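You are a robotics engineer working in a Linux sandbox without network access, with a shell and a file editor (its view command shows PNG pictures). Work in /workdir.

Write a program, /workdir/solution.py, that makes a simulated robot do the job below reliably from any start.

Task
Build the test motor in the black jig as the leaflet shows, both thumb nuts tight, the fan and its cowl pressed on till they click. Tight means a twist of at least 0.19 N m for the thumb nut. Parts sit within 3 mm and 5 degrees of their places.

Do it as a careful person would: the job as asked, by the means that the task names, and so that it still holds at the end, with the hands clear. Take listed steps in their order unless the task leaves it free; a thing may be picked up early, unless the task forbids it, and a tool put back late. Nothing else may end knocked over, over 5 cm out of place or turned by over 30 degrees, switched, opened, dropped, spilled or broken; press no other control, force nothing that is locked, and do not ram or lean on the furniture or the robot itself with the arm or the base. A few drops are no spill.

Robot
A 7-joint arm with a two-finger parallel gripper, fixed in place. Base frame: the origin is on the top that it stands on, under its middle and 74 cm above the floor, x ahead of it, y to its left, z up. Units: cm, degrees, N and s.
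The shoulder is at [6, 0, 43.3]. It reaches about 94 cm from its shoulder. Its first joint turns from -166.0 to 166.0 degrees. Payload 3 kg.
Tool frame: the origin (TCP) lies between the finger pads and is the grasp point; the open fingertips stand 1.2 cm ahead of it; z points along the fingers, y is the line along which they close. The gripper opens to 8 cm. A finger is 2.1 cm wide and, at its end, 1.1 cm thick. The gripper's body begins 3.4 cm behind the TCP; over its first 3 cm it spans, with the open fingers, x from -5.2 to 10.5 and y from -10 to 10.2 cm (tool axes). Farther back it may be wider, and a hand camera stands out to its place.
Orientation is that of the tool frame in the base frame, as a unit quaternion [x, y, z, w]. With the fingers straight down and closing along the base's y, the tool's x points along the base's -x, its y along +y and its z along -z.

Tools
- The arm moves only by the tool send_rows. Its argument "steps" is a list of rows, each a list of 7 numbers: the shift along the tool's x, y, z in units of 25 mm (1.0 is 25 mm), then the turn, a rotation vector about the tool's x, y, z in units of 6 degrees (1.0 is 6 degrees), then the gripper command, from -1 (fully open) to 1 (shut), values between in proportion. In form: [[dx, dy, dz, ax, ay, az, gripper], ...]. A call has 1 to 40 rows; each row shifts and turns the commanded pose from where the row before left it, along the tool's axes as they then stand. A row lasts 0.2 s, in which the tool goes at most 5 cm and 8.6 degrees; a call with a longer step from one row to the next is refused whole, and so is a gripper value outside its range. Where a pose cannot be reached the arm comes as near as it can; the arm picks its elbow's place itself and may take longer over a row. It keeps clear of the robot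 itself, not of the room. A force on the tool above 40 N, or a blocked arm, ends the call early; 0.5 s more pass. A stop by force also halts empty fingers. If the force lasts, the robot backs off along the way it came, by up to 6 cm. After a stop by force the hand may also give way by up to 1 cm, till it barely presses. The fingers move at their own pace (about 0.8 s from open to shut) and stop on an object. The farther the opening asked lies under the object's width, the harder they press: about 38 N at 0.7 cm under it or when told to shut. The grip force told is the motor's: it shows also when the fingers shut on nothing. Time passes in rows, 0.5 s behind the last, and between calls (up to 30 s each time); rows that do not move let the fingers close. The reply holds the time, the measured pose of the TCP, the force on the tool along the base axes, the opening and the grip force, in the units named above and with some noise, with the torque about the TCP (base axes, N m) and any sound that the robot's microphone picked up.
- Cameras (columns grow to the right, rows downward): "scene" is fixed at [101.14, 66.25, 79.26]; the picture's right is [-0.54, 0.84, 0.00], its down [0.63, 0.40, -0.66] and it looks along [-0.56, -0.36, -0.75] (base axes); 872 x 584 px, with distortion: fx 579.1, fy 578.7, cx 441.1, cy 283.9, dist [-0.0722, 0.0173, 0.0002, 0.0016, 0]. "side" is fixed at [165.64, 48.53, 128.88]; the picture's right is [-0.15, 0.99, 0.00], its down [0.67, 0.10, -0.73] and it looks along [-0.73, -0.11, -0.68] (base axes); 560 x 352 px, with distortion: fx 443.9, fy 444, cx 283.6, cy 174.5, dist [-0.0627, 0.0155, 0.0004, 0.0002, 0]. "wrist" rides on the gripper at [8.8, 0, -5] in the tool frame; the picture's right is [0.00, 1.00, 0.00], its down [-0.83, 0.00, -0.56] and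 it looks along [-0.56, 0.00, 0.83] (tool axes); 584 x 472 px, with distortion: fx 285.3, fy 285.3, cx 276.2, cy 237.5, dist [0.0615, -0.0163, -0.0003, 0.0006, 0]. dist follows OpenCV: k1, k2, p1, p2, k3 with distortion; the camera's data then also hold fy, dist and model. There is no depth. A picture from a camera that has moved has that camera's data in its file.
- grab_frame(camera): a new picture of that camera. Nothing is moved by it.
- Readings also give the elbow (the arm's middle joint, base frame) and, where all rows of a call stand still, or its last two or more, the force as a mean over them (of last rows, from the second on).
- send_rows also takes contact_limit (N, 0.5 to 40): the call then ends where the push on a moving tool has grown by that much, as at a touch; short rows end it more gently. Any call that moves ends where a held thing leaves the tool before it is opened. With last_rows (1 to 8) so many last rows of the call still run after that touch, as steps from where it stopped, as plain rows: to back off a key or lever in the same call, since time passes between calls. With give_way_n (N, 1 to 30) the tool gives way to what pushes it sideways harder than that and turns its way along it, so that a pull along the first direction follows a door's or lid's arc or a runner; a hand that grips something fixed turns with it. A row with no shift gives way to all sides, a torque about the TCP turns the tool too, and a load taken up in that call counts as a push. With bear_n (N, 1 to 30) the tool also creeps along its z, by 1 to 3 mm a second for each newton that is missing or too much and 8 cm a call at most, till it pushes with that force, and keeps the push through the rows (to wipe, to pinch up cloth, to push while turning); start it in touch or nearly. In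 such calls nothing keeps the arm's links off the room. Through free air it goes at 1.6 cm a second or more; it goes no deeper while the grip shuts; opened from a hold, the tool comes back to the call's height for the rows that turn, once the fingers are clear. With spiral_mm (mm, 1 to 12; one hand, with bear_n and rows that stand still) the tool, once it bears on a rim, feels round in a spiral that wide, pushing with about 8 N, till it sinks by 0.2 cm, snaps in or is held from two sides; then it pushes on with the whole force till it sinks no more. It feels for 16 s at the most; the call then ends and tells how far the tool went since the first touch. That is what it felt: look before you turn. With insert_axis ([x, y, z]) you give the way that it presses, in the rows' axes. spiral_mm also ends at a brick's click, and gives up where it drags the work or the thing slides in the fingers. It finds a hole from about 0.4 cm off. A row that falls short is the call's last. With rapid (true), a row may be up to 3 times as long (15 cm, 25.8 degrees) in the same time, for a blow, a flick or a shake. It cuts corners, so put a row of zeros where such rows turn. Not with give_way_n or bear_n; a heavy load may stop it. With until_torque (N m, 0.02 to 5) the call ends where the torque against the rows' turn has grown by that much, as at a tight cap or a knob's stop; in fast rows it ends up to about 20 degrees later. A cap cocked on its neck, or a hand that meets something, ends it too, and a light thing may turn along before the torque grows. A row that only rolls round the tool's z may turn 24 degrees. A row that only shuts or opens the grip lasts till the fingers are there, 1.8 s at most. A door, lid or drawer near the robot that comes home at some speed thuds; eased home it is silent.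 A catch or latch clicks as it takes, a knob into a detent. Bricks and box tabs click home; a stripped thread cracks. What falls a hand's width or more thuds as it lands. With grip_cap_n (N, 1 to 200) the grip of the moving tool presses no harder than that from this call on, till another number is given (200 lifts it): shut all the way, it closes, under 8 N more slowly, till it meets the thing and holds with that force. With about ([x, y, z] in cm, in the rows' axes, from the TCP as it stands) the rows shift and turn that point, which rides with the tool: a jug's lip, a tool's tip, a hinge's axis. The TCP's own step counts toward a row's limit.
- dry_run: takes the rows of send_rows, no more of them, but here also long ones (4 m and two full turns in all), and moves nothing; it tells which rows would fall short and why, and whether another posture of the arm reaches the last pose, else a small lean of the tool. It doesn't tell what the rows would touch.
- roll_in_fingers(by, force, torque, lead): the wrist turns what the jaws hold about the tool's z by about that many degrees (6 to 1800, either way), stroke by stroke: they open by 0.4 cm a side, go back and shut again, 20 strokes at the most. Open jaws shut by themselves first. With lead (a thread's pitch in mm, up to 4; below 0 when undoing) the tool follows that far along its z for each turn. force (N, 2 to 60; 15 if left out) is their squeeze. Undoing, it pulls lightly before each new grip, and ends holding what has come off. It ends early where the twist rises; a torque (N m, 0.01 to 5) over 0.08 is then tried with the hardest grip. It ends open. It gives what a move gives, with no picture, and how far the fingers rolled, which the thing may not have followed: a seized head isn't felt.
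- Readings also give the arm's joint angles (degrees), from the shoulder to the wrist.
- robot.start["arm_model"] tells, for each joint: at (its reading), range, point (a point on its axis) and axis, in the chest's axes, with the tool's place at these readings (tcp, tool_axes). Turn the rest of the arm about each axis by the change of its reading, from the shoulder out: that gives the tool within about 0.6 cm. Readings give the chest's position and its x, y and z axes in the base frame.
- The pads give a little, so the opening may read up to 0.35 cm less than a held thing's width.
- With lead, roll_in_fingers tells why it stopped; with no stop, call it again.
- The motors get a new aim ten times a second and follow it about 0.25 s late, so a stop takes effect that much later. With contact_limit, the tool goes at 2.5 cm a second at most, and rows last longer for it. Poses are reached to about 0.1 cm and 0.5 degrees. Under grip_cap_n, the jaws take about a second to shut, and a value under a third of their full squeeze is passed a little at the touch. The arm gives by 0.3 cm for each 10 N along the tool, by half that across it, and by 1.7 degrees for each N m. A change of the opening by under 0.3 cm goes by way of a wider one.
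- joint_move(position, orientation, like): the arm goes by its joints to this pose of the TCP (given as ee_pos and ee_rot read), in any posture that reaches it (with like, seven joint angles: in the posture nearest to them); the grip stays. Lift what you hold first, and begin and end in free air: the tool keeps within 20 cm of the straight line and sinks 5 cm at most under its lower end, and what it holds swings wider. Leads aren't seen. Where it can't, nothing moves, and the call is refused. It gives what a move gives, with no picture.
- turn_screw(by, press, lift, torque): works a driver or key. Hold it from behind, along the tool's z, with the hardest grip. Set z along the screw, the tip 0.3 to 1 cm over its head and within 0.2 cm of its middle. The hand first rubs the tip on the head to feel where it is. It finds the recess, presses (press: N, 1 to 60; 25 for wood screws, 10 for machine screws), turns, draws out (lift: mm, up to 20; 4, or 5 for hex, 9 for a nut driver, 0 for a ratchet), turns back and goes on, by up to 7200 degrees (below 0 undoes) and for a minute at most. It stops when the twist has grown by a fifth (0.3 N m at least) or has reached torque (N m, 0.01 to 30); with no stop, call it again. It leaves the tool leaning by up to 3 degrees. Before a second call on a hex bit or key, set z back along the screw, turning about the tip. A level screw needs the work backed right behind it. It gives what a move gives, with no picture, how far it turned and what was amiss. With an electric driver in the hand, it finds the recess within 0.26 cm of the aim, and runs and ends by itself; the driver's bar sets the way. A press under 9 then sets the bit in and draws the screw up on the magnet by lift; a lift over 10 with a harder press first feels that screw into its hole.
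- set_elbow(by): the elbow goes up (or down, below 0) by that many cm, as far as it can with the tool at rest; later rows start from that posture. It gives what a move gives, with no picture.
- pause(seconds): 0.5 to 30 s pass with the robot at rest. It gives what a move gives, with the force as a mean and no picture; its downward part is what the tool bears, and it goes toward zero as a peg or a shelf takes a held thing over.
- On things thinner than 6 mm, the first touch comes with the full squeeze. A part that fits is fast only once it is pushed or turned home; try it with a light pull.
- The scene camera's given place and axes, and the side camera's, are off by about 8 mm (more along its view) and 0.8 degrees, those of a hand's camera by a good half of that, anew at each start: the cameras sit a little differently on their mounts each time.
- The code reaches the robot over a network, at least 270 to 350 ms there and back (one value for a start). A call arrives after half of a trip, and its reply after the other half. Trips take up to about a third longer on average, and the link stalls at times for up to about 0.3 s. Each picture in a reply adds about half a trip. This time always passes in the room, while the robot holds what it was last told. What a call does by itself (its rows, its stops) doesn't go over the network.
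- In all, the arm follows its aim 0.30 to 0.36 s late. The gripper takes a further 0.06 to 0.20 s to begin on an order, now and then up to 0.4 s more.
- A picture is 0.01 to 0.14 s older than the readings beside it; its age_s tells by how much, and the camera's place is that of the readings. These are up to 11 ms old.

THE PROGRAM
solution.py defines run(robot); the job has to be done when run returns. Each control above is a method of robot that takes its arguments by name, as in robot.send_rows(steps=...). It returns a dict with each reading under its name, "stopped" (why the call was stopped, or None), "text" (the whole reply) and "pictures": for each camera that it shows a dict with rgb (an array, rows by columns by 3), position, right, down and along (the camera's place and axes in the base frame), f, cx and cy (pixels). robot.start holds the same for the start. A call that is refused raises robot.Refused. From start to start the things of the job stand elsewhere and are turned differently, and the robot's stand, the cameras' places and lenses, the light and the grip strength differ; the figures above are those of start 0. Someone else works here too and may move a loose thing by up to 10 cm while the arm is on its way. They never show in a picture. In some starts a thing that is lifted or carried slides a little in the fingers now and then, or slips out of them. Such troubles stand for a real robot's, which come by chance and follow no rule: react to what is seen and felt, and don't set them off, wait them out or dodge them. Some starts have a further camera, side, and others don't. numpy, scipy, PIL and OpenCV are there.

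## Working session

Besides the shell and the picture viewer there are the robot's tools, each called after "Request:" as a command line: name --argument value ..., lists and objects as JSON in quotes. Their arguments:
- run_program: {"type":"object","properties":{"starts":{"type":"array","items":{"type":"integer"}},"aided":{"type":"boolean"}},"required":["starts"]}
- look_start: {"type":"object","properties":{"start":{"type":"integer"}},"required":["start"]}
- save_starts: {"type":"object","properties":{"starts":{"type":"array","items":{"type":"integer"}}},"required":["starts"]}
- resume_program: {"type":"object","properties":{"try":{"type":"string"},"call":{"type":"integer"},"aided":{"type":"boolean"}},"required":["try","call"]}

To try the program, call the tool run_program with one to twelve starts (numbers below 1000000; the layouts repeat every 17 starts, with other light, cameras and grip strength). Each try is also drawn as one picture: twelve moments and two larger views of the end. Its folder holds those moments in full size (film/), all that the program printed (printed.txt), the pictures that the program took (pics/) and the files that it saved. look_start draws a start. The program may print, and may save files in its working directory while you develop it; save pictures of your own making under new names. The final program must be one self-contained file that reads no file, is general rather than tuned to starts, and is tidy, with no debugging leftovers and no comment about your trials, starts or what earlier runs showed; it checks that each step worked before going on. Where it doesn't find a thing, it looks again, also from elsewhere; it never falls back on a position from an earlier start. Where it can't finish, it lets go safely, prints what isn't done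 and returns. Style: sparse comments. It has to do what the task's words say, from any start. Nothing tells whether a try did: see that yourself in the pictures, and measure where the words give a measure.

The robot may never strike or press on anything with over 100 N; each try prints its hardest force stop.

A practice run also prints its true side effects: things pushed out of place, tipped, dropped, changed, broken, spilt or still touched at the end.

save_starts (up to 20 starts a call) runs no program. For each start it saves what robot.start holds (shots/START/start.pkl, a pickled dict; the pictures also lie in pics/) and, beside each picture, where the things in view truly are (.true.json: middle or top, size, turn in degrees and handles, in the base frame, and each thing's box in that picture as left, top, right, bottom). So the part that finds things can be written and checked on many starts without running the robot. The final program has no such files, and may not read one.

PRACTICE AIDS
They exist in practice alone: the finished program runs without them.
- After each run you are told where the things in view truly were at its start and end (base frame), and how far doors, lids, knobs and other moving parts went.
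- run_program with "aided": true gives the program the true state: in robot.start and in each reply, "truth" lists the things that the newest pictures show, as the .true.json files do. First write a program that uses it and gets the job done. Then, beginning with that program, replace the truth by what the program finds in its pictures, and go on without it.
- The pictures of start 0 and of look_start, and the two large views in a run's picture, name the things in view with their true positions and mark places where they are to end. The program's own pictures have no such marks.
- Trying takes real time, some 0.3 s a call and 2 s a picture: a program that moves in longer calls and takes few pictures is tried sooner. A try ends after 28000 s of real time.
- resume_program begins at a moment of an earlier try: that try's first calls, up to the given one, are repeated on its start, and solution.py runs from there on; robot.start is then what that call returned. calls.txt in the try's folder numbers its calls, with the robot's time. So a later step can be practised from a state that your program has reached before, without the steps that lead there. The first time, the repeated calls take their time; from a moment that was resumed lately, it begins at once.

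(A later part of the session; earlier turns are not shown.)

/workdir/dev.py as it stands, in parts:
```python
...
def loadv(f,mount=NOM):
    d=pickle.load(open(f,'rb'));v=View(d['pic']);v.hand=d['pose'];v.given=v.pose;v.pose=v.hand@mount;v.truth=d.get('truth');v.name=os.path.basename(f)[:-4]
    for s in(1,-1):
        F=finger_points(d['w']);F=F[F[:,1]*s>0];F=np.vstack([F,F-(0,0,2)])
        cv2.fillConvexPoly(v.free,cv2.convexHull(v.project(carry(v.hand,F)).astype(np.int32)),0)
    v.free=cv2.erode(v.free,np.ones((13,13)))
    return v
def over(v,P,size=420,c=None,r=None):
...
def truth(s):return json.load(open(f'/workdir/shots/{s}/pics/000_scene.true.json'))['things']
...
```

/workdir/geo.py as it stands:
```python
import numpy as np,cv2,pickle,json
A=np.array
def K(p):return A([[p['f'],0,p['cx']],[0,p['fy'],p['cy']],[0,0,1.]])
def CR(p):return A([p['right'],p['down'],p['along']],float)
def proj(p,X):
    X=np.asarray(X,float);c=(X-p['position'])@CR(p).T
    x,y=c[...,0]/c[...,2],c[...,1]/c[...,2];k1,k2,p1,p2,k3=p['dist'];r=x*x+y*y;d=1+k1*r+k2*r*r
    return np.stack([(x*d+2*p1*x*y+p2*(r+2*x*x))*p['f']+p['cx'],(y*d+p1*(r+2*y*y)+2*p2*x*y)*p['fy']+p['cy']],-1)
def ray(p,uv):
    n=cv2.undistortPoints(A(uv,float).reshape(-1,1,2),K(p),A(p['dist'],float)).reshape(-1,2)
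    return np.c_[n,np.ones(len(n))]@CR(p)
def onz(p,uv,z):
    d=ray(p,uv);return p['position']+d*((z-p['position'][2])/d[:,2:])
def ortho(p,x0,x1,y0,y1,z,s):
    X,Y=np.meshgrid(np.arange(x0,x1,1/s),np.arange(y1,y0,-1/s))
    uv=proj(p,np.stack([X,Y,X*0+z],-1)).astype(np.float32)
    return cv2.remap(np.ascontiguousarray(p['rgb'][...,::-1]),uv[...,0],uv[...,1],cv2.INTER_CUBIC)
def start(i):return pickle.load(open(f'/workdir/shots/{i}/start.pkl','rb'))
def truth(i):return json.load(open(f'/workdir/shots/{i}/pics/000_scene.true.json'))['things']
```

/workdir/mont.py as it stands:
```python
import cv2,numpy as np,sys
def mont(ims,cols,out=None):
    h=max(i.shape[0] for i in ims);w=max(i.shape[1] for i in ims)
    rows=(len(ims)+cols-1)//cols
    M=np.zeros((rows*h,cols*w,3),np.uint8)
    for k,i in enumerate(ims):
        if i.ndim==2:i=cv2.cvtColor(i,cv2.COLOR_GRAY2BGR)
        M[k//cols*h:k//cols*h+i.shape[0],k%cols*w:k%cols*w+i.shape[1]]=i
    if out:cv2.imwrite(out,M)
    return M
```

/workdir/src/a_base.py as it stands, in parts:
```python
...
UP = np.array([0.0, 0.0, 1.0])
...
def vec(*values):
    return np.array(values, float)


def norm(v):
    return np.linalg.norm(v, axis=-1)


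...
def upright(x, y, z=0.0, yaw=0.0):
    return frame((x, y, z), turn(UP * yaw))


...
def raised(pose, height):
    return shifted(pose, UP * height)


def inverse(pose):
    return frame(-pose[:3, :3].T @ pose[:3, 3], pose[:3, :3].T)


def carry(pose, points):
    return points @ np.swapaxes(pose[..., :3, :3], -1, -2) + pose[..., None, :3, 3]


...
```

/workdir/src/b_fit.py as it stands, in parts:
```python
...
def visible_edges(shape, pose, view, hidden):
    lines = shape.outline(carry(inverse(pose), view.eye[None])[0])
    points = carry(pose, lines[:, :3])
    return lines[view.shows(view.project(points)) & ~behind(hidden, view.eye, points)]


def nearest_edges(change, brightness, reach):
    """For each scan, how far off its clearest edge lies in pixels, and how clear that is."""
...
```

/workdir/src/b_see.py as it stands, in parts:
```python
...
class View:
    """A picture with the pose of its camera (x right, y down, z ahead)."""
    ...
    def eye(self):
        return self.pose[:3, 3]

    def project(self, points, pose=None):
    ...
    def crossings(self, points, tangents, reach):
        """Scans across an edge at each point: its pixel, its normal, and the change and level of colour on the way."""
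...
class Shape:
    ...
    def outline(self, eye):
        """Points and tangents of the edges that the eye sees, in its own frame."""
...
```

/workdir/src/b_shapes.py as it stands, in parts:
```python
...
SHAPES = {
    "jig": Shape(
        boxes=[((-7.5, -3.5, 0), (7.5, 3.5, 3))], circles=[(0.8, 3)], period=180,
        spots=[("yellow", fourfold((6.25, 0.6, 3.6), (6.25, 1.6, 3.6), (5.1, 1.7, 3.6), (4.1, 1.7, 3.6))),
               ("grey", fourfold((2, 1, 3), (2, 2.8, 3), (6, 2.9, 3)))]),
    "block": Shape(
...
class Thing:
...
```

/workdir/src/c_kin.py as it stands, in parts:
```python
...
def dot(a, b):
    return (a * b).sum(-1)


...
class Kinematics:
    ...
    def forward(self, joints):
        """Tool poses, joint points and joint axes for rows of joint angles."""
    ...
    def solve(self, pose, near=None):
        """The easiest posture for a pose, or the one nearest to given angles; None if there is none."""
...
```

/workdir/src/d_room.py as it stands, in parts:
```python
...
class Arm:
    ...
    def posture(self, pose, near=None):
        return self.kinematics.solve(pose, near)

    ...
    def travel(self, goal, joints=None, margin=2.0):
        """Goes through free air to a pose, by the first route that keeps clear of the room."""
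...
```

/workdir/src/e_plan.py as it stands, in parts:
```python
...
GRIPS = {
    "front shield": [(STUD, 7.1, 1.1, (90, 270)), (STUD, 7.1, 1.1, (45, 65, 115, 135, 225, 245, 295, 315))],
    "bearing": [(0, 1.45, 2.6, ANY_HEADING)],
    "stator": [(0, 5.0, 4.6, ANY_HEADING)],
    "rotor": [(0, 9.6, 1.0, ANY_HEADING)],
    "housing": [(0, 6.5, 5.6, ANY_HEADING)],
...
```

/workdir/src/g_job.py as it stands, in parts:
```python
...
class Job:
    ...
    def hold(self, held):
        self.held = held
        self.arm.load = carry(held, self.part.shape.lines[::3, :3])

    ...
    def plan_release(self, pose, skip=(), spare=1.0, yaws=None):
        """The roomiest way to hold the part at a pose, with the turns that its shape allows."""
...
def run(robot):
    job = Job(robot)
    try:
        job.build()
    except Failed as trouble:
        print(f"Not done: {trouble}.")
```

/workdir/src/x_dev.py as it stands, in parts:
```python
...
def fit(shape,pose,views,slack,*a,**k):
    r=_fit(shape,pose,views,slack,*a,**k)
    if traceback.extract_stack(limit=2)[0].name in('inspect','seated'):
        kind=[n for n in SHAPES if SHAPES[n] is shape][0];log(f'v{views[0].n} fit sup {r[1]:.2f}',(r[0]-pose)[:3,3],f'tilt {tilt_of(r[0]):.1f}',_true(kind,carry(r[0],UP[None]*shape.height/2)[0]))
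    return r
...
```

```bash
cd /workdir; grep -v recognise runs/019_start1/log.txt | cut -c1-330
```

```text
[explore] #0 
 calibrate [50.   15.99  0.  ] yaw -179.9 tilt 0.0 mount [ 8.   -0.35 -5.06] views 16
explore leaflet [-18.92  23.09   0.6 ] yaw -10.0 tilt 30.0 front shield[44.8 24.9] bearing[77.1  9.7] stator[83.5 28.5] rotor[33.3  7.4] bearing[66.2 28.1] housing[86.1 12.8] rear shield[62.3  5.6] nut[23.   6.8] nut[34.3 13.5] fan[17.   0.5] cowl[29.5 26.4]
[fetch] #43 front shield 165s real
 [pick] #43 front shield [44.81 24.89  0.  ] yaw 11.3 tilt 0.0 leans 1
 pick True w 1.04 lean 0
[mount] #53 front shield 193s real
 in_hand v20 sup 0.61 change(tool) [-0.06  0.02  0.05] [ 0.3 -0.6  0.2] w 1.04 true-est [0.04 0.01 0.05] foot [4.9, 14.3] tilt 0 yaw 0.0
 #59 128s send_rows {'contact_limit': 4} [45.44 15.93 10.24] F [ 0.2  0.2 -1.5] w 1.04 stopped in row 7: the force on the tool changed by as much as was asked; the commanded pose now lies on the ro
 [inspect] #61 front shield front shield 205s real
  v21 fit sup 0.55 [ 0.06  0.03 -0.08] tilt 0.0 true-est [ 0.04 -0.01  0.08] foot [3.0, 12.4] tilt 0 yaw 0.0
  v21 fit sup 0.56 [0.05 0.01 0.  ] tilt 0.0 true-est [ 0.05  0.   -0.  ] foot [3.0, 12.4] tilt 0 yaw 0.0
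[fetch] #68 bearing 217s real
 [pick] #68 bearing [66.22 28.11  0.  ] yaw 0.0 tilt 0.0 leans 1
  [find_again] #73 bearing
  find_again [58.9  26.81  0.  ] yaw 0.0 tilt 0.0
 pick False w 4.07 lean 15
 [pick] #79 bearing [58.9  26.81  0.  ] yaw 0.0 tilt 0.0 leans 1
 pick True w 2.48 lean 52
[mount] #89 bearing 246s real
 in_hand v30 sup 0.65 change(tool) [-0.06  0.05 -0.08] [-0.1 -0.3  0. ] w 2.48 true-est [-0.   -0.09 -0.1 ] foot [13.5, 14.8] tilt 0 yaw -154.0
 #97 194s send_rows {'contact_limit': 4} [50.   16.14  5.96] F [ 0.4 -0.4  0.3] w 2.48 stopped in row 5: the force on the tool changed by as much as was asked; the commanded pose now lies on the ro
 [feel_in] #97  260s real
  #98 200s send_rows {'bear_n': 8, 'spiral_mm': 4} [49.88 16.11  6.03] F [ 2.  -0.4  1.3] w 2.48 stopped in row 3: it sank and bears again, or is held from two sides; the commanded pose is now the measured o the tool went since the first touch: [-0.22, -0.04, 0.02]
 [inspect] #100 bearing bearing 271s real
  v31 fit sup 0.80 [-0.09 -0.08 -0.3 ] tilt 1.2 true-est [-0.05 -0.03  0.35] foot [3.8, 5.0] tilt 0 yaw -154.0
[fetch] #103 stator 275s real
 [pick] #103 stator [83.52 28.51  0.  ] yaw 0.0 tilt 0.0 leans 9
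  [find_again] #106 stator
  find_again [83.48 28.45  0.  ] yaw 0.0 tilt 0.0
 pick True w 4.54 lean 15
 [set_down] #118  298s real
  in_hand v36 sup 0.56 change(tool) [-0.29  0.06  0.19] [-0.2 -1.1  0. ] w 4.54 true-est [-0.02  0.15  0.26] foot [3.3, 8.4] tilt 0 yaw -19.0
  #121 245s send_rows {'contact_limit': 3} [71.83 22.84  5.2 ] F [-0.2 -0.6 -2.9] w 4.54 stopped in row 17: the force on the tool changed by as much as was asked; the commanded pose now lies on the r
 [pick] #123 stator [71.99 23.01 -0.07] yaw 20.1 tilt 0.0 leans 1
  [find_again] #125 stator
  find_again [71.9 22.9  0. ] yaw 0.0 tilt 0.0
 pick True w 4.51 lean 0
[mount] #137 stator 329s real
 in_hand v41 sup 0.46 change(tool) [-0.35  0.05  0.15] [-0.  -0.8  0. ] w 4.51 true-est [-0.07 -0.05  0.15] foot [13.6, 18.6] tilt 0 yaw 151.0
 #145 285s send_rows {'contact_limit': 4} [49.78 16.01  8.91] F [ 1.2  0.2 -2.3] w 4.51 stopped in row 5: the force on the tool changed by as much as was asked; the commanded pose now lies on the ro
 [inspect] #147 stator stator 348s real
  v42 fit sup 0.51 [-0.08 -0.02 -0.32] tilt 1.0 true-est [-0.1  -0.05  0.32] foot [4.0, 9.0] tilt 0 yaw 151.0
[fetch] #150 rotor 352s real
 [pick] #150 rotor [33.34  7.36  0.  ] yaw 0.0 tilt 0.0 leans 1
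 pick True w 0.95 lean 0
[mount] #160 rotor 367s real
 in_hand v45 sup 0.73 change(tool) [0.01 0.   0.01] [ 0.2 -0.7  0. ] w 0.95 true-est [0.04 0.01 0.06] foot [13.6, 24.9] tilt 0 yaw -16.0
 #168 327s send_rows {'contact_limit': 4} [50.19 15.96 14.48] F [ 0.1  0.7 -2.7] w 0.95 stopped in row 4: the force on the tool changed by as much as was asked; the commanded pose now lies on the ro
 [feel_in] #168  385s real
  #169 347s send_rows {'bear_n': 8, 'spiral_mm': 4} [50.17 16.03 11.06] F [-0.6  4.2  4.1] w 0.95  the tool went since the first touch: [0.01, -0.06, -0.13]
 [inspect] #171 rotor rotor 426s real
  v46 fit sup 0.61 [ 0.29  0.17 -0.8 ] tilt 1.0 true-est [-0.42 -0.22  0.85] foot [1.6, 12.9] tilt 0 yaw -10.0
[fetch] #174 bearing 428s real
 [pick] #174 bearing [77.09  9.7   0.  ] yaw 0.0 tilt 0.0 leans 1
 pick True w 2.44 lean 0
[mount] #184 bearing 440s real
 in_hand v49 sup 0.52 change(tool) [-0.11  0.03  0.09] [-0.  -0.2 -0. ] w 2.44 true-est [-0.14 -0.07  0.09] foot [14.1, 15.3] tilt 0 yaw 117.0
 #191 383s send_rows {'contact_limit': 4} [50.07 15.96 10.61] F [0.  0.8 0.7] w 2.44 stopped in row 19: the force on the tool changed by as much as was asked; the commanded pose now lies on the r
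 [inspect] #193 bearing bearing 460s real
  v50 fit sup 0.70 [ 0.05  0.14 -0.24] tilt 0.7 true-est [-0.1  -0.14  0.19] foot [9.2, 10.4] tilt 0 yaw 117.0
[fetch] #196 housing 463s real
 [pick] #196 housing [86.07 12.84  0.  ] yaw 0.0 tilt 0.0 leans 9
 pick True w 5.51 lean 15
 [set_down] #206  478s real
  in_hand v53 sup 0.69 change(tool) [-0.02  0.03  0.  ] [ 0.1 -0.4 -0. ] w 5.51 true-est [-0.04  0.01  0.06] foot [3.2, 9.4] tilt 0 yaw 167.0
  #209 419s send_rows {'contact_limit': 3} [72.14 23.09  6.54] F [-0.7 -0.7 -0.4] w 5.51 stopped in row 17: the force on the tool changed by as much as was asked; the commanded pose now lies on the r
 [pick] #211 housing [71.99 23.01  0.03] yaw 20.1 tilt 0.0 leans 1
 pick True w 5.5 lean 0
[mount] #221 housing 500s real
 in_hand v56 sup 0.76 change(tool) [0.07 0.02 0.09] [ 0.1 -0.7  0. ] w 5.5 true-est [ 0.06 -0.09 -0.01] foot [14.0, 20.2] tilt 0 yaw 48.0
 #229 454s send_rows {'contact_limit': 4} [50.1  16.14 10.57] F [1.1 0.1 0.7] w 5.5 stopped in row 24: the force on the tool changed by as much as was asked; the commanded pose now lies on the r
 [inspect] #231 housing housing 526s real
  v57 fit sup 0.80 [ 0.03  0.07 -0.03] tilt 0.6 true-est [-0.06 -0.09  0.03] foot [4.0, 10.2] tilt 0 yaw 48.0
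[fetch] #234 rear shield 529s real
 [pick] #234 rear shield [62.28  5.63  0.  ] yaw 11.9 tilt 0.0 leans 1
 pick True w 5.61 lean 0
[mount] #244 rear shield 541s real
 in_hand v60 sup 0.49 change(tool) [0.04 0.04 0.01] [-0.1 -0.3  0. ] w 5.61 true-est [-0.01 -0.04  0.01] foot [14.1, 15.7] tilt 0 yaw 0.0
 #251 486s send_rows {'contact_limit': 4} [50.06 16.   12.4 ] F [ 0.1  0.6 -0.7] w 5.61 stopped in row 13: the force on the tool changed by as much as was asked; the commanded pose now lies on the r
 [feel_in] #251  555s real
  #252 504s send_rows {'bear_n': 8, 'spiral_mm': 4} [50.16 15.69 11.44] F [-4.4  9.1  9.1] w 5.61  the tool went since the first touch: [-0.04, -0.25, -0.06]
 [inspect] #254 rear shield rear shield 607s real
  v61 fit sup 0.55 [-0.12 -0.06 -0.08] tilt 0.6 true-est [ 0.08 -0.04  0.08] foot [9.9, 11.5] tilt 0 yaw 0.0
[fetch] #257 nut 610s real
 [pick] #257 nut [34.34 13.46  0.  ] yaw 0.0 tilt 0.0 leans 1
 pick True w 2.4 lean 0
[mount] #267 nut 623s real
 in_hand v64 sup 0.64 change(tool) [-0.16  0.05  0.12] [ 0.   1.2 -0. ] w 2.4 true-est [-0.13 -0.1   0.12] foot [14.1, 17.1] tilt 0 yaw 164.0
 #275 542s send_rows {'contact_limit': 4} [54.46 15.98 14.48] F [0.7 0.1 0.9] w 2.4 stopped in row 8: the force on the tool changed by as much as was asked; the commanded pose now lies on the ro
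 [tighten] #275  638s real
  #276 609s roll_in_fingers {'by': 1800, 'lead': 1, 'torque': 0.27, 'force': 15} [54.67 16.02 13.97] F [ 0.5  0.1 -0.4] w 3.81  fingers rolled: 1030.0 strokes: 7
  #277 677s roll_in_fingers {'by': 1800, 'lead': 1, 'torque': 0.27, 'force': 15} [54.61 15.94 13.69] F [0.9 0.1 0.1] w 3.81  fingers rolled: 900.0 strokes: 6
  #278 745s roll_in_fingers {'by': 1800, 'lead': 1, 'torque': 0.27, 'force': 15} [54.7  15.92 13.59] F [-0.5  0.2  0.2] w 3.79  fingers rolled: 900.0 strokes: 6
  #279 786s roll_in_fingers {'by': 1800, 'lead': 1, 'torque': 0.27, 'force': 15} [54.61 15.87 13.51] F [ 0.3 -0.3 -0.4] w 3.86 the twist at the wrist rose to the torque asked for fingers rolled: 285.0 strokes: 4
 [inspect] #281 nut nut 1082s real
  v65 fit sup 0.62 [ 0.02 -0.05 -0.18] tilt 0.4 true-est [-0.07  0.02  0.18] foot [11.2, 14.2] tilt 0 yaw 145.0
[fetch] #284 nut 1086s real
 [pick] #284 nut [22.96  6.77  0.  ] yaw 0.0 tilt 0.0 leans 9
 pick True w 2.39 lean 30
 [set_down] #295  1103s real
  in_hand v68 sup 0.66 change(tool) [-0.21  0.04  0.09] [ 0.  -0.1  0. ] w 2.39 true-est [-0.1  -0.05  0.19] foot [3.9, 6.9] tilt 0 yaw 12.0
  !! refused joint_move it found no way there; nothing moved
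  !! set_down Failed a move was refused: it found no way there; nothing moved
 !! fetch Failed a move was refused: it found no way there; nothing moved
END 296 calls 1106s real
```

```bash
cd /workdir && for s in 15 10 3; do echo == $s; grep -v recognise runs/019_start$s/log.txt | tail -n +4| cut -c1-200; done; grep -h -i refus runs/019_start3/calls.txt runs/019_start3/printed.txt
```

```text
== 15
 calibrate [39.61 31.09  0.  ] yaw 44.9 tilt 0.0 mount [ 7.99 -0.11 -4.69] views 16
explore leaflet [-13.31  30.13   0.6 ] yaw 1.4 tilt 30.0 front shield[30.2 46.6] bearing[34.7 11. ] stator[21.  39.4] rotor[23.  29.5] bearing[24.3 23.2] housing[39. 17.] rear shield[65.7 48.6] nut[55
[fetch] #41 front shield 158s real
 [pick] #41 front shield [30.18 46.58  0.  ] yaw 86.8 tilt 0.0 leans 1
  !! pick Slipped the part slipped out of the fingers
 !! fetch Slipped the part slipped out of the fingers
[recover] #51  187s real
 [find_again] #52 front shield
 find_again [30.05 45.75  0.  ] yaw 86.5 tilt 0.0
[fetch] #57 front shield 196s real
 [pick] #57 front shield [30.05 45.75  0.  ] yaw 86.5 tilt 0.0 leans 1
 pick True w 1.06 lean 0
[mount] #67 front shield 213s real
 in_hand v24 sup 0.57 change(tool) [ 0.02 -0.02 -0.02] [-0.5 -0.4 -0. ] w 1.06 true-est [ 0.08  0.01 -0.02] foot [4.9, 14.3] tilt 0 yaw 45.0
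 #73 155s send_rows {'contact_limit': 4} [36.45 27.88 10.1 ] F [ 0.7  0.2 -1.8] w 1.06 stopped in row 7: the force on the tool changed by as much as was asked; the commanded pose now lies on the ro
 [inspect] #75 front shield front shield 224s real
  v25 fit sup 0.57 [ 0.09 -0.01 -0.21] tilt 0.9 true-est [-0.03 -0.01  0.21] foot [3.0, 12.4] tilt 0 yaw 45.0
  v25 fit sup 0.54 [0.05 0.   0.  ] tilt 0.0 true-est [-0.06  0.01  0.  ] foot [3.0, 12.4] tilt 0 yaw 45.0
[fetch] #82 bearing 233s real
 [pick] #82 bearing [34.71 10.99  0.  ] yaw 0.0 tilt 0.0 leans 1
 pick True w 2.39 lean 52
[mount] #92 bearing 248s real
 in_hand v30 sup 0.80 change(tool) [ 0.07 -0.09 -0.02] [ 0.1  2.5 -0. ] w 2.39 true-est [-0.02 -0.16 -0.07] foot [13.6, 14.8] tilt 1 yaw -32.0
 #100 203s send_rows {'contact_limit': 4} [39.39 31.41  6.06] F [-0.5 -0.5 -0.9] w 2.39 stopped in row 5: the force on the tool changed by as much as was asked; the commanded pose now lies on the ro
 [feel_in] #100  265s real
  #101 210s send_rows {'bear_n': 8, 'spiral_mm': 4} [39.43 31.18  5.91] F [-0.2  1.4  0.1] w 2.39 stopped in row 3: it sank and bears again, or is held from two sides; the commanded pose is now the me
 [inspect] #103 bearing bearing 280s real
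  v31 fit sup 0.51 [-0.09  0.03 -0.4 ] tilt 1.3 true-est [ 0.05 -0.02  0.45] foot [3.8, 5.0] tilt 0 yaw -31.0
[fetch] #106 stator 283s real
 [pick] #106 stator [21.04 39.38  0.  ] yaw 0.0 tilt 0.0 leans 1
  [find_again] #108 stator
  find_again [28.24 35.38  0.  ] yaw 0.0 tilt 0.0
 pick True w 4.55 lean 0
[mount] #120 stator 304s real
 in_hand v36 sup 0.39 change(tool) [-0.22 -0.06  0.12] [-0.1 -0.2  0. ] w 4.55 true-est [-0.15 -0.1   0.12] foot [13.6, 18.6] tilt 0 yaw 70.0
 #127 255s send_rows {'contact_limit': 4} [39.47 31.06  8.97] F [-0.7 -1.8 -2.5] w 4.55 stopped in row 5: the force on the tool changed by as much as was asked; the commanded pose now lies on the ro
 [inspect] #129 stator stator 320s real
  v37 fit sup 0.65 [-0.13 -0.07 -0.15] tilt 0.8 true-est [-0.06  0.07  0.15] foot [4.0, 9.0] tilt 0 yaw 70.0
[fetch] #132 rotor 324s real
 [pick] #132 rotor [23.04 29.45  0.  ] yaw 0.0 tilt 0.0 leans 1
 pick True w 0.96 lean 0
[mount] #142 rotor 339s real
 in_hand v40 sup 0.83 change(tool) [ 0.07 -0.02  0.12] [-0.4 -0.3  0. ] w 0.96 true-est [-0.01  0.01 -0.03] foot [13.5, 24.8] tilt 0 yaw 125.0
 #148 293s send_rows {'contact_limit': 4} [39.77 31.17 11.3 ] F [-0.7 -0.8 -2.4] w 0.96 stopped in row 18: the force on the tool changed by as much as was asked; the commanded pose now lies on the r
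 [inspect] #150 rotor rotor 358s real
  v41 fit sup 0.66 [ 0.35  0.18 -0.79] tilt 1.2 true-est [-0.48 -0.27  0.85] foot [1.6, 12.9] tilt 0 yaw 125.0
[fetch] #153 bearing 361s real
 [pick] #153 bearing [24.29 23.2   0.  ] yaw 0.0 tilt 0.0 leans 1
 pick True w 2.42 lean 0
[mount] #163 bearing 374s real
 !! refused joint_move it found no way there; nothing moved
 !! mount Failed a move was refused: it found no way there; nothing moved
END 163 calls 375s real
== 10
[fetch] #43 front shield 165s real
 [pick] #43 front shield [ 37.82 -27.82   0.  ] yaw 34.0 tilt 0.0 leans 1
 pick True w 1.03 lean 0
[mount] #53 front shield 194s real
 in_hand v20 sup 0.65 change(tool) [ 0.03  0.06 -0.16] [0.1 0.6 0.1] w 1.03 true-est [-0.04  0.07 -0.06] foot [5.0, 14.4] tilt 0 yaw -46.0
 #59 133s send_rows {'contact_limit': 4} [ 27.94 -36.48   9.9 ] F [-0.3  0.4 -1.8] w 1.04 stopped in row 7: the force on the tool changed by as much as was asked; the commanded pose now lies on the ro
 [inspect] #61 front shield front shield 208s real
  v21 fit sup 0.58 [-0.04  0.01 -0.04] tilt 0.5 true-est [-0.    0.01  0.04] foot [3.0, 12.4] tilt 0 yaw -45.0
  v21 fit sup 0.58 [-0.01 -0.    0.  ] tilt 0.0 true-est [0.   0.01 0.  ] foot [3.0, 12.4] tilt 0 yaw -45.0
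[fetch] #68 bearing 219s real
 [pick] #68 bearing [ 22.29 -41.82   0.  ] yaw 0.0 tilt 0.0 leans 1
 pick True w 2.44 lean 52
[mount] #78 bearing 232s real
 in_hand v26 sup 0.78 change(tool) [ 0.04  0.08 -0.07] [-0.1 -0.5 -0. ] w 2.44 true-est [-0.04  0.08 -0.07] foot [13.6, 14.8] tilt 0 yaw -149.0
 #85 175s send_rows {'contact_limit': 4} [ 30.83 -39.94   5.94] F [ 0.  -0.9  0.5] w 2.44 stopped in row 5: the force on the tool changed by as much as was asked; the commanded pose now lies on the ro
 [feel_in] #85  245s real
  #86 181s send_rows {'bear_n': 8, 'spiral_mm': 4} [ 30.84 -39.92   5.97] F [-0.3  0.3  2.6] w 2.44 stopped in row 3: it sank and bears again, or is held from two sides; the commanded pose is now the 
 [inspect] #88 bearing bearing 258s real
  v27 fit sup 0.68 [ 0.   -0.01 -0.27] tilt 1.7 true-est [0.09 0.04 0.33] foot [3.8, 5.0] tilt 0 yaw -149.0
[fetch] #91 stator 261s real
 [pick] #91 stator [  6.02 -28.88   0.  ] yaw 0.0 tilt 0.0 leans 1
  [find_again] #93 stator
  find_again [  6.06 -28.94   0.  ] yaw 0.0 tilt 0.0
 pick True w 4.51 lean 0
[mount] #105 stator 281s real
 !! refused joint_move it found no way there; nothing moved
 !! mount Failed a move was refused: it found no way there; nothing moved
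END 105 calls 282s real
== 3
[fetch] #41 front shield 167s real
 [pick] #41 front shield [28.55 -2.66  0.  ] yaw 100.5 tilt 0.0 leans 1
  [find_again] #43 stator
  find_again [41.93 -4.53  0.  ] yaw 0.0 tilt 0.0
 pick True w 1.05 lean 0
[mount] #55 front shield 205s real
 !! refused joint_move it found no way there; nothing moved
 !! mount Failed a move was refused: it found no way there; nothing moved
END 56 calls 208s real
Not done: a move was refused: it found no way there; nothing moved.
```

```bash
cd /workdir
cat > t23.py <<'E'
from dev import *
import geo
class R:
    class Refused(Exception):pass
def job_from(run,n=-1):
    f=sorted(glob.glob(f'runs/{run}/v*.pkl'))[n];d=pickle.load(open(f,'rb'));s=int(run.split('start')[1])%17
    r=R();r.start={**geo.start(s),**pickle.load(open('armstart.pkl','rb'))}
    things=[Thing(k,p,l) for k,p,l in d['things']]
    arm=Arm(r,things);arm.pose=d['pose'];arm.joints=arm.posture(arm.pose)
    return arm,things,d
if __name__=='__main__':
  for run,kind,idx,z in(('019_start15','bearing',4,9.25),('019_start10','stator',2,4),('019_start3','front shield',0,3)):
    arm,things,d=job_from(run);B=[t for t in things if t.kind=='jig'][0].pose;arm.hub=B[:3,3]
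    part=min([t for t in things if t.kind==kind and t.loose],key=lambda t:norm(t.pose[:2,3]-arm.pose[:2,3]))
    j=Job.__new__(Job);j.arm=arm;j.part=part;j.width=GRIPS[kind][0][2];arm.width=j.width
    g=arm.pose.copy();g[2,3]=GRIPS[kind][0][1];j.hold(inverse(g)@part.pose);part.pose=None
    r=j.plan_release(B@upright(0,0,z),(),1.2)
    def jump(p,q):
        sw=arm.kinematics.forward(np.linspace(arm.joints,q,9))[0]
        print(run,arm.pose[:3,3],'->',p[:3,3],'\n',arm.joints.round(),q.round(),'\n',sw[:,:3,3].round(1).tolist());arm.joints,arm.pose=q,p
    arm.jump=jump
    arm.travel(raised(r.pose,(13.6 if idx else 4.9)-z))
E
python3 t23.py
```

```text
019_start15 [24.362 23.203  3.95 ] -> [24.362 23.203 13.95 ] 
 [ 52.  37.  -0. 162.  -1. -19.   2.] [ 46.  10.  -1. 171. -24.  -0.  18.] 
 [[24.4, 23.2, 3.9], [24.4, 23.6, 5.3], [24.3, 23.9, 6.6], [24.3, 24.1, 7.9], [24.3, 24.1, 9.2], [24.3, 24.0, 10.4], [24.3, 23.9, 11.7], [24.3, 23.6, 12.8], [24.4, 23.2, 13.9]]
019_start15 [24.362 23.203 13.95 ] -> [39.605 31.092 15.05 ] 
 [ 46.  10.  -1. 171. -24.  -0.  18.] [ 42.  20.   1. 144.  -1.  16. -12.] 
 [[24.4, 23.2, 13.9], [26.6, 24.2, 13.9], [28.7, 25.2, 14.0], [30.7, 26.2, 14.1], [32.6, 27.2, 14.2], [34.5, 28.1, 14.4], [36.3, 29.1, 14.6], [38.0, 30.1, 14.8], [39.6, 31.1, 15.0]]
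019_start10 [  6.061 -28.94    7.75 ] -> [  6.061 -28.94   17.75 ] 
 [-90.  27.  -0. 167.  -0. -14.   0.] [-16. -12. -90. 171. -53.  15.  36.] 
 [[6.1, -28.9, 7.7], [4.4, -30.2, 9.8], [3.4, -31.4, 12.2], [3.0, -32.3, 14.5], [3.0, -32.7, 16.5], [3.4, -32.6, 17.9], [4.1, -31.9, 18.6], [5.0, -30.7, 18.6], [6.1, -28.9, 17.7]]
019_start10 [  6.061 -28.94   17.75 ] -> [ 31.111 -39.606  18.6  ] 
 [-16. -12. -90. 171. -53.  15.  36.] [-56.  15.  -1. 143.   1.  22. -13.] 
 [[6.1, -28.9, 17.7], [6.1, -32.6, 19.4], [7.2, -35.7, 20.8], [9.3, -38.3, 21.8], [12.3, -40.2, 22.1], [16.1, -41.3, 21.8], [20.6, -41.6, 21.0], [25.6, -41.1, 19.8], [31.1, -39.6, 18.6]]
019_start3 [29.457 -7.238 12.1  ] -> [29.457 -7.238 40.   ] 
 [ -36.   17.   -1.  163. -104.   -0.   56.] [  9. -64. -25. 169. -24.  74.  -7.] 
 [[29.5, -7.2, 12.1], [33.2, -12.5, 15.6], [35.8, -16.3, 20.6], [37.0, -18.5, 25.9], [36.9, -19.1, 30.8], [35.8, -18.1, 34.5], [34.0, -15.7, 37.0], [31.9, -12.0, 38.7], [29.5, -7.2, 40.0]]
019_start3 [29.457 -7.238 40.   ] -> [54.609  3.988 40.   ] 
 [  9. -64. -25. 169. -24.  74.  -7.] [  9.  -8.  -4. 133.  -1.  55. -85.] 
 [[29.5, -7.2, 40.0], [31.9, -7.4, 41.5], [34.8, -7.1, 42.7], [37.9, -6.3, 43.5], [41.2, -5.1, 43.8], [44.6, -3.4, 43.7], [48.1, -1.3, 43.0], [51.4, 1.1, 41.8], [54.6, 4.0, 40.0]]
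019_start3 [54.609  3.988 40.   ] -> [54.609  3.988 12.   ] 
 [  9.  -8.  -4. 133.  -1.  55. -85.] [  4.  27.   0. 137.  -1.  15. -85.] 
 [[54.6, 4.0, 40.0], [55.7, 4.0, 36.5], [56.4, 4.1, 33.0], [56.9, 4.1, 29.4], [57.0, 4.0, 25.8], [56.8, 4.0, 22.3], [56.4, 4.0, 18.8], [55.6, 4.0, 15.3], [54.6, 4.0, 12.0]]
```

```bash
cd /workdir && cat >> dev.py <<'E'

_NAME={'front shield':'front end shield','bearing':'ball bearing','stator':'wound stator','rotor':'motor rotor','housing':'housing ring','rear shield':'rear end shield','nut':'thumb nut','fan':'cooling fan','cowl':'fan cowl'}
def loadr(run,n):
    f=f'/workdir/runs/{run}/v{n:03d}.pkl';d=pickle.load(open(f,'rb'))
    v=loadv(f,d['mount']) if d['camera']=='wrist' else View(d['pic']);v.d=d;v.truth=d['truth'];v.things=[Thing(*t) for t in d['things']];v.name=f'{run}/{n}'
    return v
def truepose(v,kind,near):
    t=min([t for t in v.truth if t['name']==_NAME[kind]],key=lambda t:norm(vec(*t['centre'])-near))
    return upright(*t['centre'][:2],(t['foot_top_z'][0]+t['centre'][2]-SHAPES[kind].height/2)/2,t['yaw'])
def outl(v,kind,P,size=420,**k):
    S=SHAPES[kind];return over(v,carry(P,S.outline(carry(inverse(P),v.eye[None])[0])[:,:3]),size,**k)
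E
cat > t24.py <<'E'
from dev import *
ims=[]
for run,n in(('019_start1',41),('019_start15',36),('019_start1',64),('019_start1',49)):
    v=loadr(run,n);k,h=v.d['held'];P=truepose(v,k,(v.hand@h)[:3,3]);ims.append(outl(v,k,P,480))
for run,n,k in(('019_start1',42,'stator'),('019_start1',46,'rotor')):
    v=loadr(run,n);P=truepose(v,k,vec(50,16,7));ims.append(outl(v,k,P,480))
mont(ims,3,'v/a.png');print(v.truth[0])
E
python3 t24.py
```

```text
{'name': 'front end shield', 'centre': [50.0, 16.1, 7.7], 'size': [11.4, 5.7, 9.4], 'yaw': 0.0, 'tilt': 0, 'foot_top_z': [3.0, 12.4]}
```

View /workdir/v/a.png

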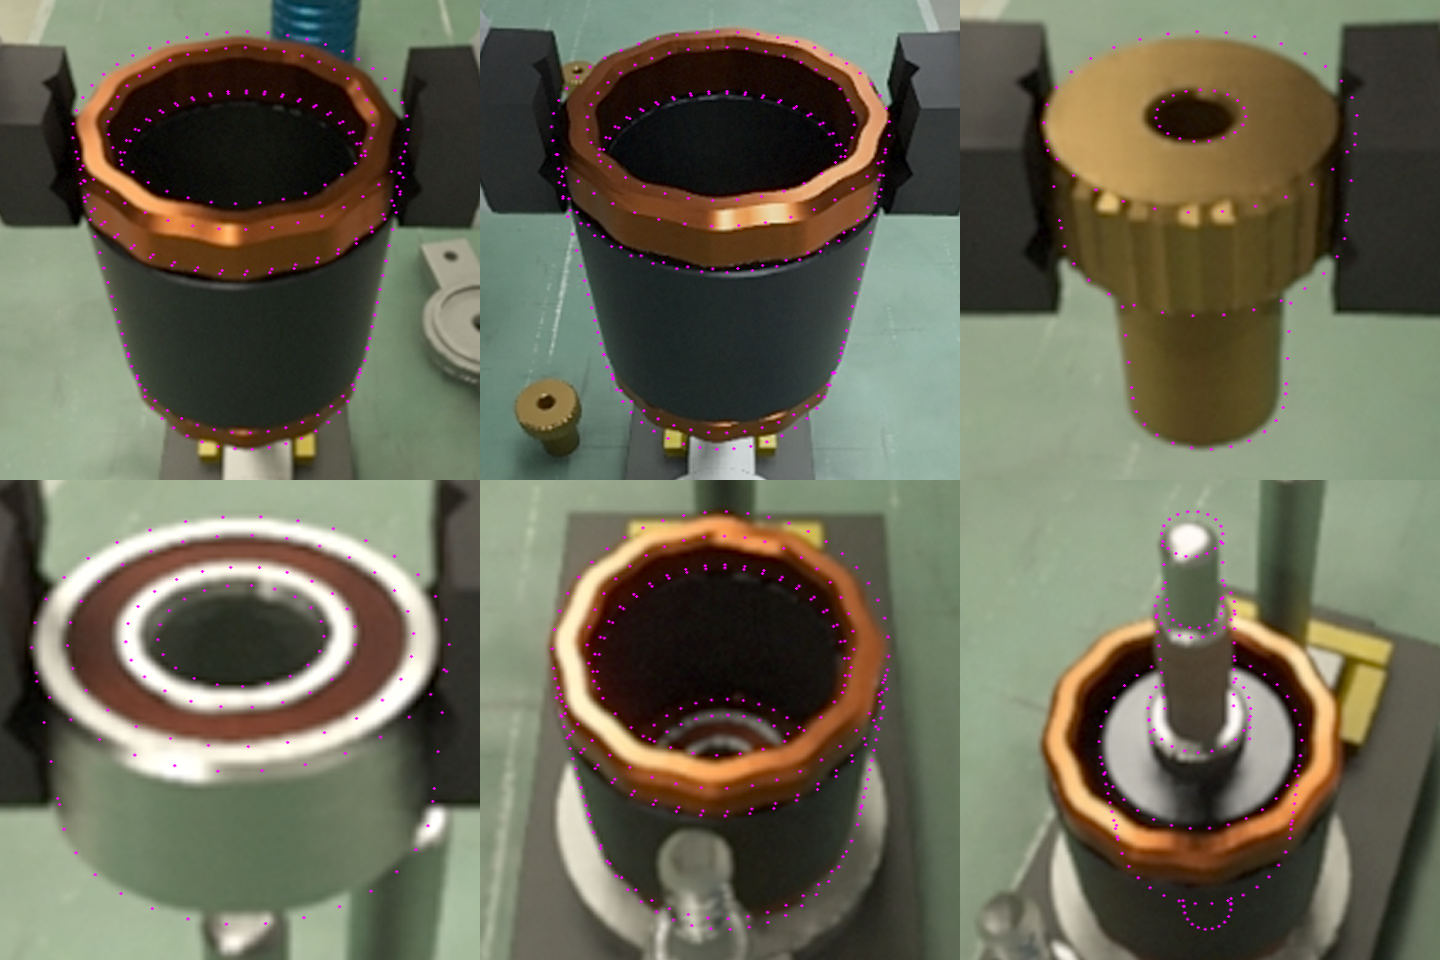

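```bash
cd /workdir && cat > t25.py <<'E'
from dev import *
import sys
def samples(kind,maxd=24):
    out=[]
    for f in sorted(glob.glob('runs/0[1-9][0-9]_start*/v*.pkl')):
        run,n=f.split('/')[1],int(f[-7:-4])
        if int(run[:3])<18 or n<17:continue
        d=pickle.load(open(f,'rb'))
        if d['camera']!='wrist':continue
        eye=(d['pose']@d['mount'])[:3,3]
        for t in d['truth']:
            if t['name']==_NAME[kind] and norm(vec(*t['centre'])-eye)<maxd and t['tilt']<1:
                v=loadr(run,n);P=truepose(v,kind,vec(*t['centre']))
                hid=[x for x in v.things if x.pose is not None and x.kind in('jig','jig fittings',*_NAME) and not(x.kind==kind and norm(x.pose[:3,3]-P[:3,3])<3)]
                P2,sup,_=fit(SHAPES[kind],P,[v],(.2,.2,0,0,0,2*bool(SHAPES[kind].period)),hid,(4,3,2))
                if sup>.3:out.append((v,P2,hid))
    return out
for kind in sys.argv[1:]:
    S=SHAPES[kind];D=samples(kind);print(kind,len(D))
    res={}
    for v,P,hid in D:
        L=visible_edges(S,P,v,hid);L=L[(abs(L[:,0]*L[:,3]+L[:,1]*L[:,4])<1e-6)]
        if not len(L):continue
        pts=carry(P,L[:,:3]);px,nr,ch,br=v.crossings(pts,L[:,3:]@P[:3,:3].T,5);off,w=nearest_edges(ch,br,5)
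        rad=L[:,:3]*(1,1,0);r=norm(rad);rad/=r[:,None]
        jr=dot(v.project(carry(P,L[:,:3]+.01*rad))-px,nr)*100;jz=dot(v.project(carry(P,L[:,:3]+.01*UP))-px,nr)*100
        for i in range(len(L)):res.setdefault((round(r[i],2),'side' if L[i,5] else round(L[i,2],2)),[]).append((jr[i],jz[i],off[i],w[i]))
    for k,a in sorted(res.items(),key=str):
        a=np.array(a);x=np.zeros(2)
        if len(a)<15:continue
        for _ in range(10):
            w=a[:,3]/(1+((a[:,:2]@x-a[:,2])/.8)**2);x=np.linalg.solve(a[:,:2].T*w@a[:,:2]+np.eye(2)*5,a[:,:2].T@(w*a[:,2]))
        print('  ',k[0],k[1],'n',len(a),'dr,dz',x.round(2),'sup %.2f'%np.mean(a[:,3]*(abs(a[:,:2]@x-a[:,2])<.8)))
E
python3 t25.py stator nut bearing rotor housing 'rear shield' 'front shield' fan cowl
```

```text
Traceback (most recent call last):
  File "/workdir/t25.py", line 19, in <module>
    S=SHAPES[kind];D=samples(kind);print(kind,len(D))
                     ~~~~~~~^^^^^^
  File "/workdir/t25.py", line 12, in samples
    if t['name']==_NAME[kind] and norm(vec(*t['centre'])-eye)<maxd and t['tilt']<1:
                  ^^^^^
NameError: name '_NAME' is not defined. Did you mean: 'NAMES'?
```

```bash
cd /workdir && sed -i 's/_NAME\b/LONG/g' dev.py t25.py && python3 t25.py stator nut bearing rotor housing 'rear shield' 'front shield' fan cowl
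```

```text
stator 20
   1.72 0.65 n 111 dr,dz [ 0.03 -0.46] sup 0.39
   1.72 4.35 n 350 dr,dz [ 0.07 -0.07] sup 0.36
   1.78 0.0 n 58 dr,dz [-0.02  0.18] sup 0.47
   1.78 4.35 n 312 dr,dz [ 0.04 -0.08] sup 0.32
   1.78 5.0 n 573 dr,dz [ 0.02 -0.02] sup 0.42
   2.24 side n 60 dr,dz [-0.01  0.  ] sup 0.30
   2.24 0.0 n 250 dr,dz [0.01 0.3 ] sup 0.73
   2.24 4.35 n 318 dr,dz [0.01 0.05] sup 0.36
   2.24 5.0 n 682 dr,dz [-0.04 -0.05] sup 0.29
   2.3 side n 357 dr,dz [-0.02 -0.  ] sup 0.84
   2.3 0.65 n 322 dr,dz [-0.03 -0.26] sup 0.73
   2.3 4.35 n 366 dr,dz [-0.02  0.03] sup 0.46
nut 17
   0.36 2.05 n 66 dr,dz [-0.09  0.08] sup 0.43
   0.36 3.0 n 290 dr,dz [ 0.01 -0.01] sup 0.85
   0.8 side n 64 dr,dz [0. 0.] sup 0.98
   0.8 0.0 n 196 dr,dz [-0.    0.02] sup 0.87
   1.25 side n 83 dr,dz [-0.01 -0.  ] sup 0.62
   1.25 2.05 n 238 dr,dz [-0.02  0.03] sup 0.74
   1.25 3.0 n 429 dr,dz [-0.08 -0.01] sup 0.71
bearing 37
   0.52 0.0 n 265 dr,dz [ 0.08 -0.36] sup 0.31
   0.52 1.2 n 665 dr,dz [0.07 0.01] sup 0.75
   0.72 1.2 n 781 dr,dz [-0.05  0.07] sup 0.19
   1.08 1.2 n 932 dr,dz [0.   0.01] sup 0.69
   1.3 side n 174 dr,dz [-0.07  0.  ] sup 0.37
   1.3 0.0 n 414 dr,dz [-0.01  0.07] sup 0.52
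   1.3 1.2 n 1015 dr,dz [-0.05 -0.05] sup 0.64
rotor 21
   0.35 side n 88 dr,dz [-0.01 -0.  ] sup 0.77
   0.35 10.0 n 131 dr,dz [0.01 0.02] sup 0.62
   0.35 11.3 n 217 dr,dz [-0.07 -0.03] sup 0.37
   0.5 side n 216 dr,dz [-0.  0.] sup 0.71
   0.5 0.0 n 141 dr,dz [-0.01  0.02] sup 0.43
   0.5 10.0 n 182 dr,dz [-0.02  0.01] sup 0.53
   0.75 side n 45 dr,dz [-0.01  0.  ] sup 0.71
   0.75 7.65 n 122 dr,dz [-0.01 -0.03] sup 0.44
   1.55 side n 133 dr,dz [-0.01  0.  ] sup 0.70
   1.55 4.0 n 105 dr,dz [-0.01  0.  ] sup 0.83
   1.55 6.85 n 251 dr,dz [-0.01 -0.06] sup 0.46
housing 29
   2.4 0.0 n 80 dr,dz [-0.03  0.09] sup 0.64
   2.4 6.2 n 724 dr,dz [ 0.01 -0.03] sup 0.46
   2.8 side n 846 dr,dz [-0.  0.] sup 0.86
   2.8 0.0 n 606 dr,dz [-0.    0.01] sup 0.88
   2.8 6.2 n 837 dr,dz [-0.01  0.  ] sup 0.58
rear shield 5
   0.62 1.3 n 92 dr,dz [0.06 0.05] sup 0.69
   2.2 1.3 n 148 dr,dz [-0.  0.] sup 0.68
   2.2 1.6 n 216 dr,dz [-0.02  0.  ] sup 0.58
   2.5 1.3 n 103 dr,dz [0.01 0.04] sup 0.58
   2.5 1.6 n 231 dr,dz [ 0.02 -0.05] sup 0.32
   2.85 side n 18 dr,dz [-0.03  0.  ] sup 0.42
   2.85 0.3 n 68 dr,dz [-0.    0.05] sup 0.68
   2.85 1.3 n 232 dr,dz [-0.04  0.03] sup 0.43
   5.82 side n 33 dr,dz [-0.02 -0.  ] sup 0.46
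front shield 59
   0.62 0.0 n 461 dr,dz [ 0.04 -0.  ] sup 0.56
   0.62 0.75 n 795 dr,dz [-0.    0.03] sup 0.84
   1.38 0.0 n 57 dr,dz [0.02 0.  ] sup 0.69
   1.38 1.0 n 1928 dr,dz [ 0.03 -0.26] sup 0.50
   1.38 1.3 n 1281 dr,dz [ 0.03 -0.07] sup 0.51
   1.4 side n 40 dr,dz [ 0.02 -0.  ] sup 0.69
   1.4 0.0 n 124 dr,dz [0.01 0.12] sup 0.50
   1.4 0.75 n 815 dr,dz [ 0.01 -0.02] sup 0.56
   1.65 side n 66 dr,dz [-0.08 -0.  ] sup 0.53
   1.65 1.0 n 853 dr,dz [-0.06 -0.11] sup 0.45
   1.65 1.3 n 1491 dr,dz [-0.1  -0.19] sup 0.31
   2.85 side n 158 dr,dz [-0.02  0.  ] sup 0.82
   2.85 0.0 n 751 dr,dz [-0.03  0.01] sup 0.46
   2.85 1.0 n 2435 dr,dz [-0.01  0.  ] sup 0.71
   4.05 side n 340 dr,dz [ 0.02 -0.  ] sup 0.75
   4.05 1.0 n 37 dr,dz [0.01 0.02] sup 0.97
   4.05 7.2 n 34 dr,dz [ 0.04 -0.05] sup 0.74
   4.06 side n 40 dr,dz [-0.01  0.  ] sup 0.84
   4.11 side n 33 dr,dz [0. 0.] sup 0.87
   4.14 side n 17 dr,dz [0. 0.] sup 1.00
   4.19 side n 40 dr,dz [ 0.02 -0.  ] sup 0.75
   4.2 side n 40 dr,dz [0.02 0.  ] sup 0.72
   4.21 side n 120 dr,dz [0.01 0.  ] sup 0.72
   4.22 side n 127 dr,dz [ 0.03 -0.  ] sup 0.73
   4.23 side n 78 dr,dz [0.03 0.  ] sup 0.83
   4.24 side n 198 dr,dz [ 0.02 -0.  ] sup 0.83
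   4.25 side n 40 dr,dz [0.01 0.  ] sup 0.69
   4.27 side n 20 dr,dz [ 0.04 -0.  ] sup 0.79
   4.3 side n 112 dr,dz [0.03 0.  ] sup 0.57
   4.3 7.2 n 72 dr,dz [ 0.02 -0.13] sup 0.33
   4.3 9.4 n 84 dr,dz [ 0.07 -0.01] sup 0.30
   4.36 side n 20 dr,dz [ 0.06 -0.  ] sup 0.65
   4.37 side n 140 dr,dz [ 0.03 -0.  ] sup 0.73
   4.38 side n 47 dr,dz [-0.01  0.  ] sup 0.82
   4.39 side n 95 dr,dz [0.02 0.  ] sup 0.60
   4.4 side n 110 dr,dz [0.02 0.  ] sup 0.68
   4.41 side n 28 dr,dz [0. 0.] sup 0.79
   4.44 side n 60 dr,dz [ 0.01 -0.  ] sup 0.78
   4.46 side n 52 dr,dz [0.11 0.  ] sup 0.59
   4.47 side n 44 dr,dz [ 0.09 -0.  ] sup 0.75
   4.48 side n 70 dr,dz [ 0.18 -0.  ] sup 0.30
   4.49 side n 43 dr,dz [0.09 0.  ] sup 0.77
   4.51 side n 27 dr,dz [-0.05  0.  ] sup 0.55
   4.52 side n 54 dr,dz [ 0.06 -0.  ] sup 0.56
   4.55 side n 30 dr,dz [-0.02 -0.  ] sup 0.23
   4.59 side n 62 dr,dz [-0.2 -0. ] sup 0.36
   4.6 side n 62 dr,dz [-0.09 -0.  ] sup 0.39
   4.61 side n 78 dr,dz [-0.07 -0.  ] sup 0.40
   4.62 side n 30 dr,dz [-0.13 -0.  ] sup 0.09
   4.63 side n 33 dr,dz [-0.06  0.  ] sup 0.47
   4.64 side n 33 dr,dz [-0.16  0.  ] sup 0.61
   4.65 side n 67 dr,dz [-0.07 -0.  ] sup 0.76
   4.66 side n 56 dr,dz [-0.07 -0.  ] sup 0.50
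   4.67 side n 81 dr,dz [0.02 0.  ] sup 0.79
   4.68 side n 35 dr,dz [-0.05  0.  ] sup 0.72
   4.69 side n 26 dr,dz [-0.02  0.  ] sup 0.88
   4.7 side n 64 dr,dz [0.01 0.  ] sup 0.70
   4.71 side n 49 dr,dz [-0.02  0.  ] sup 0.42
   4.72 side n 21 dr,dz [-0.02  0.  ] sup 0.62
   4.73 side n 20 dr,dz [ 0.01 -0.  ] sup 0.95
   4.74 side n 87 dr,dz [-0.01  0.  ] sup 0.79
   4.75 side n 69 dr,dz [-0.02 -0.  ] sup 0.67
   4.77 side n 21 dr,dz [-0.05  0.  ] sup 0.62
   4.78 side n 81 dr,dz [-0.01 -0.  ] sup 0.73
   4.79 side n 89 dr,dz [-0.02 -0.  ] sup 0.76
   4.8 side n 131 dr,dz [-0.01  0.  ] sup 0.75
   4.81 side n 95 dr,dz [-0. -0.] sup 0.66
   4.85 side n 35 dr,dz [-0.  0.] sup 0.49
   4.89 side n 20 dr,dz [-0.03  0.  ] sup 0.70
   4.9 side n 155 dr,dz [-0.01 -0.  ] sup 0.56
   4.9 7.2 n 30 dr,dz [0.02 0.05] sup 0.53
   4.9 9.4 n 77 dr,dz [-0.07  0.04] sup 0.35
   4.91 side n 80 dr,dz [-0.01  0.  ] sup 0.69
   4.92 side n 20 dr,dz [-0.01 -0.  ] sup 0.70
   4.93 side n 80 dr,dz [ 0. -0.] sup 0.79
   4.96 side n 129 dr,dz [ 0.01 -0.  ] sup 0.96
   4.97 side n 53 dr,dz [0. 0.] sup 0.94
   4.98 side n 40 dr,dz [-0.01  0.  ] sup 0.95
   4.99 side n 130 dr,dz [0. 0.] sup 0.83
   5.06 side n 20 dr,dz [-0.01  0.  ] sup 0.90
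   5.07 side n 80 dr,dz [-0.01  0.  ] sup 0.72
   5.08 side n 40 dr,dz [0. 0.] sup 0.73
   5.13 side n 20 dr,dz [-0.01 -0.  ] sup 0.43
   5.14 side n 20 dr,dz [-0.01 -0.  ] sup 0.80
   5.15 side n 360 dr,dz [ 0.01 -0.  ] sup 0.73
   5.15 7.2 n 18 dr,dz [-0.03  0.05] sup 0.82
   5.82 side n 271 dr,dz [-0.03 -0.  ] sup 0.53
fan 2
   0.37 0.2 n 16 dr,dz [-0.05 -0.16] sup 0.94
   0.37 2.0 n 38 dr,dz [0.   0.01] sup 1.00
   0.8 side n 24 dr,dz [-0.02 -0.  ] sup 0.84
   0.8 0.2 n 26 dr,dz [-0.01  0.  ] sup 0.25
   0.8 2.0 n 50 dr,dz [-0.01 -0.05] sup 0.76
   2.1 0.0 n 46 dr,dz [0.   0.21] sup 0.89
   2.1 0.2 n 86 dr,dz [ 0. -0.] sup 0.84
cowl 2
   0.66 3.0 n 23 dr,dz [ 0.   -0.02] sup 0.76
   1.08 3.0 n 29 dr,dz [-0.02 -0.01] sup 0.44
   1.33 3.0 n 32 dr,dz [-0.01 -0.02] sup 0.77
   1.72 3.0 n 38 dr,dz [-0.04 -0.02] sup 0.65
   1.96 3.0 n 41 dr,dz [-0.01 -0.02] sup 0.80
   2.34 3.0 n 46 dr,dz [-0.05 -0.03] sup 0.83
   2.66 3.0 n 55 dr,dz [ 0.15 -0.05] sup 0.80
   2.85 side n 30 dr,dz [-0.  0.] sup 1.00
   2.85 0.0 n 43 dr,dz [-0.01 -0.  ] sup 1.00
   2.85 3.0 n 60 dr,dz [-0.01 -0.08] sup 0.74
```

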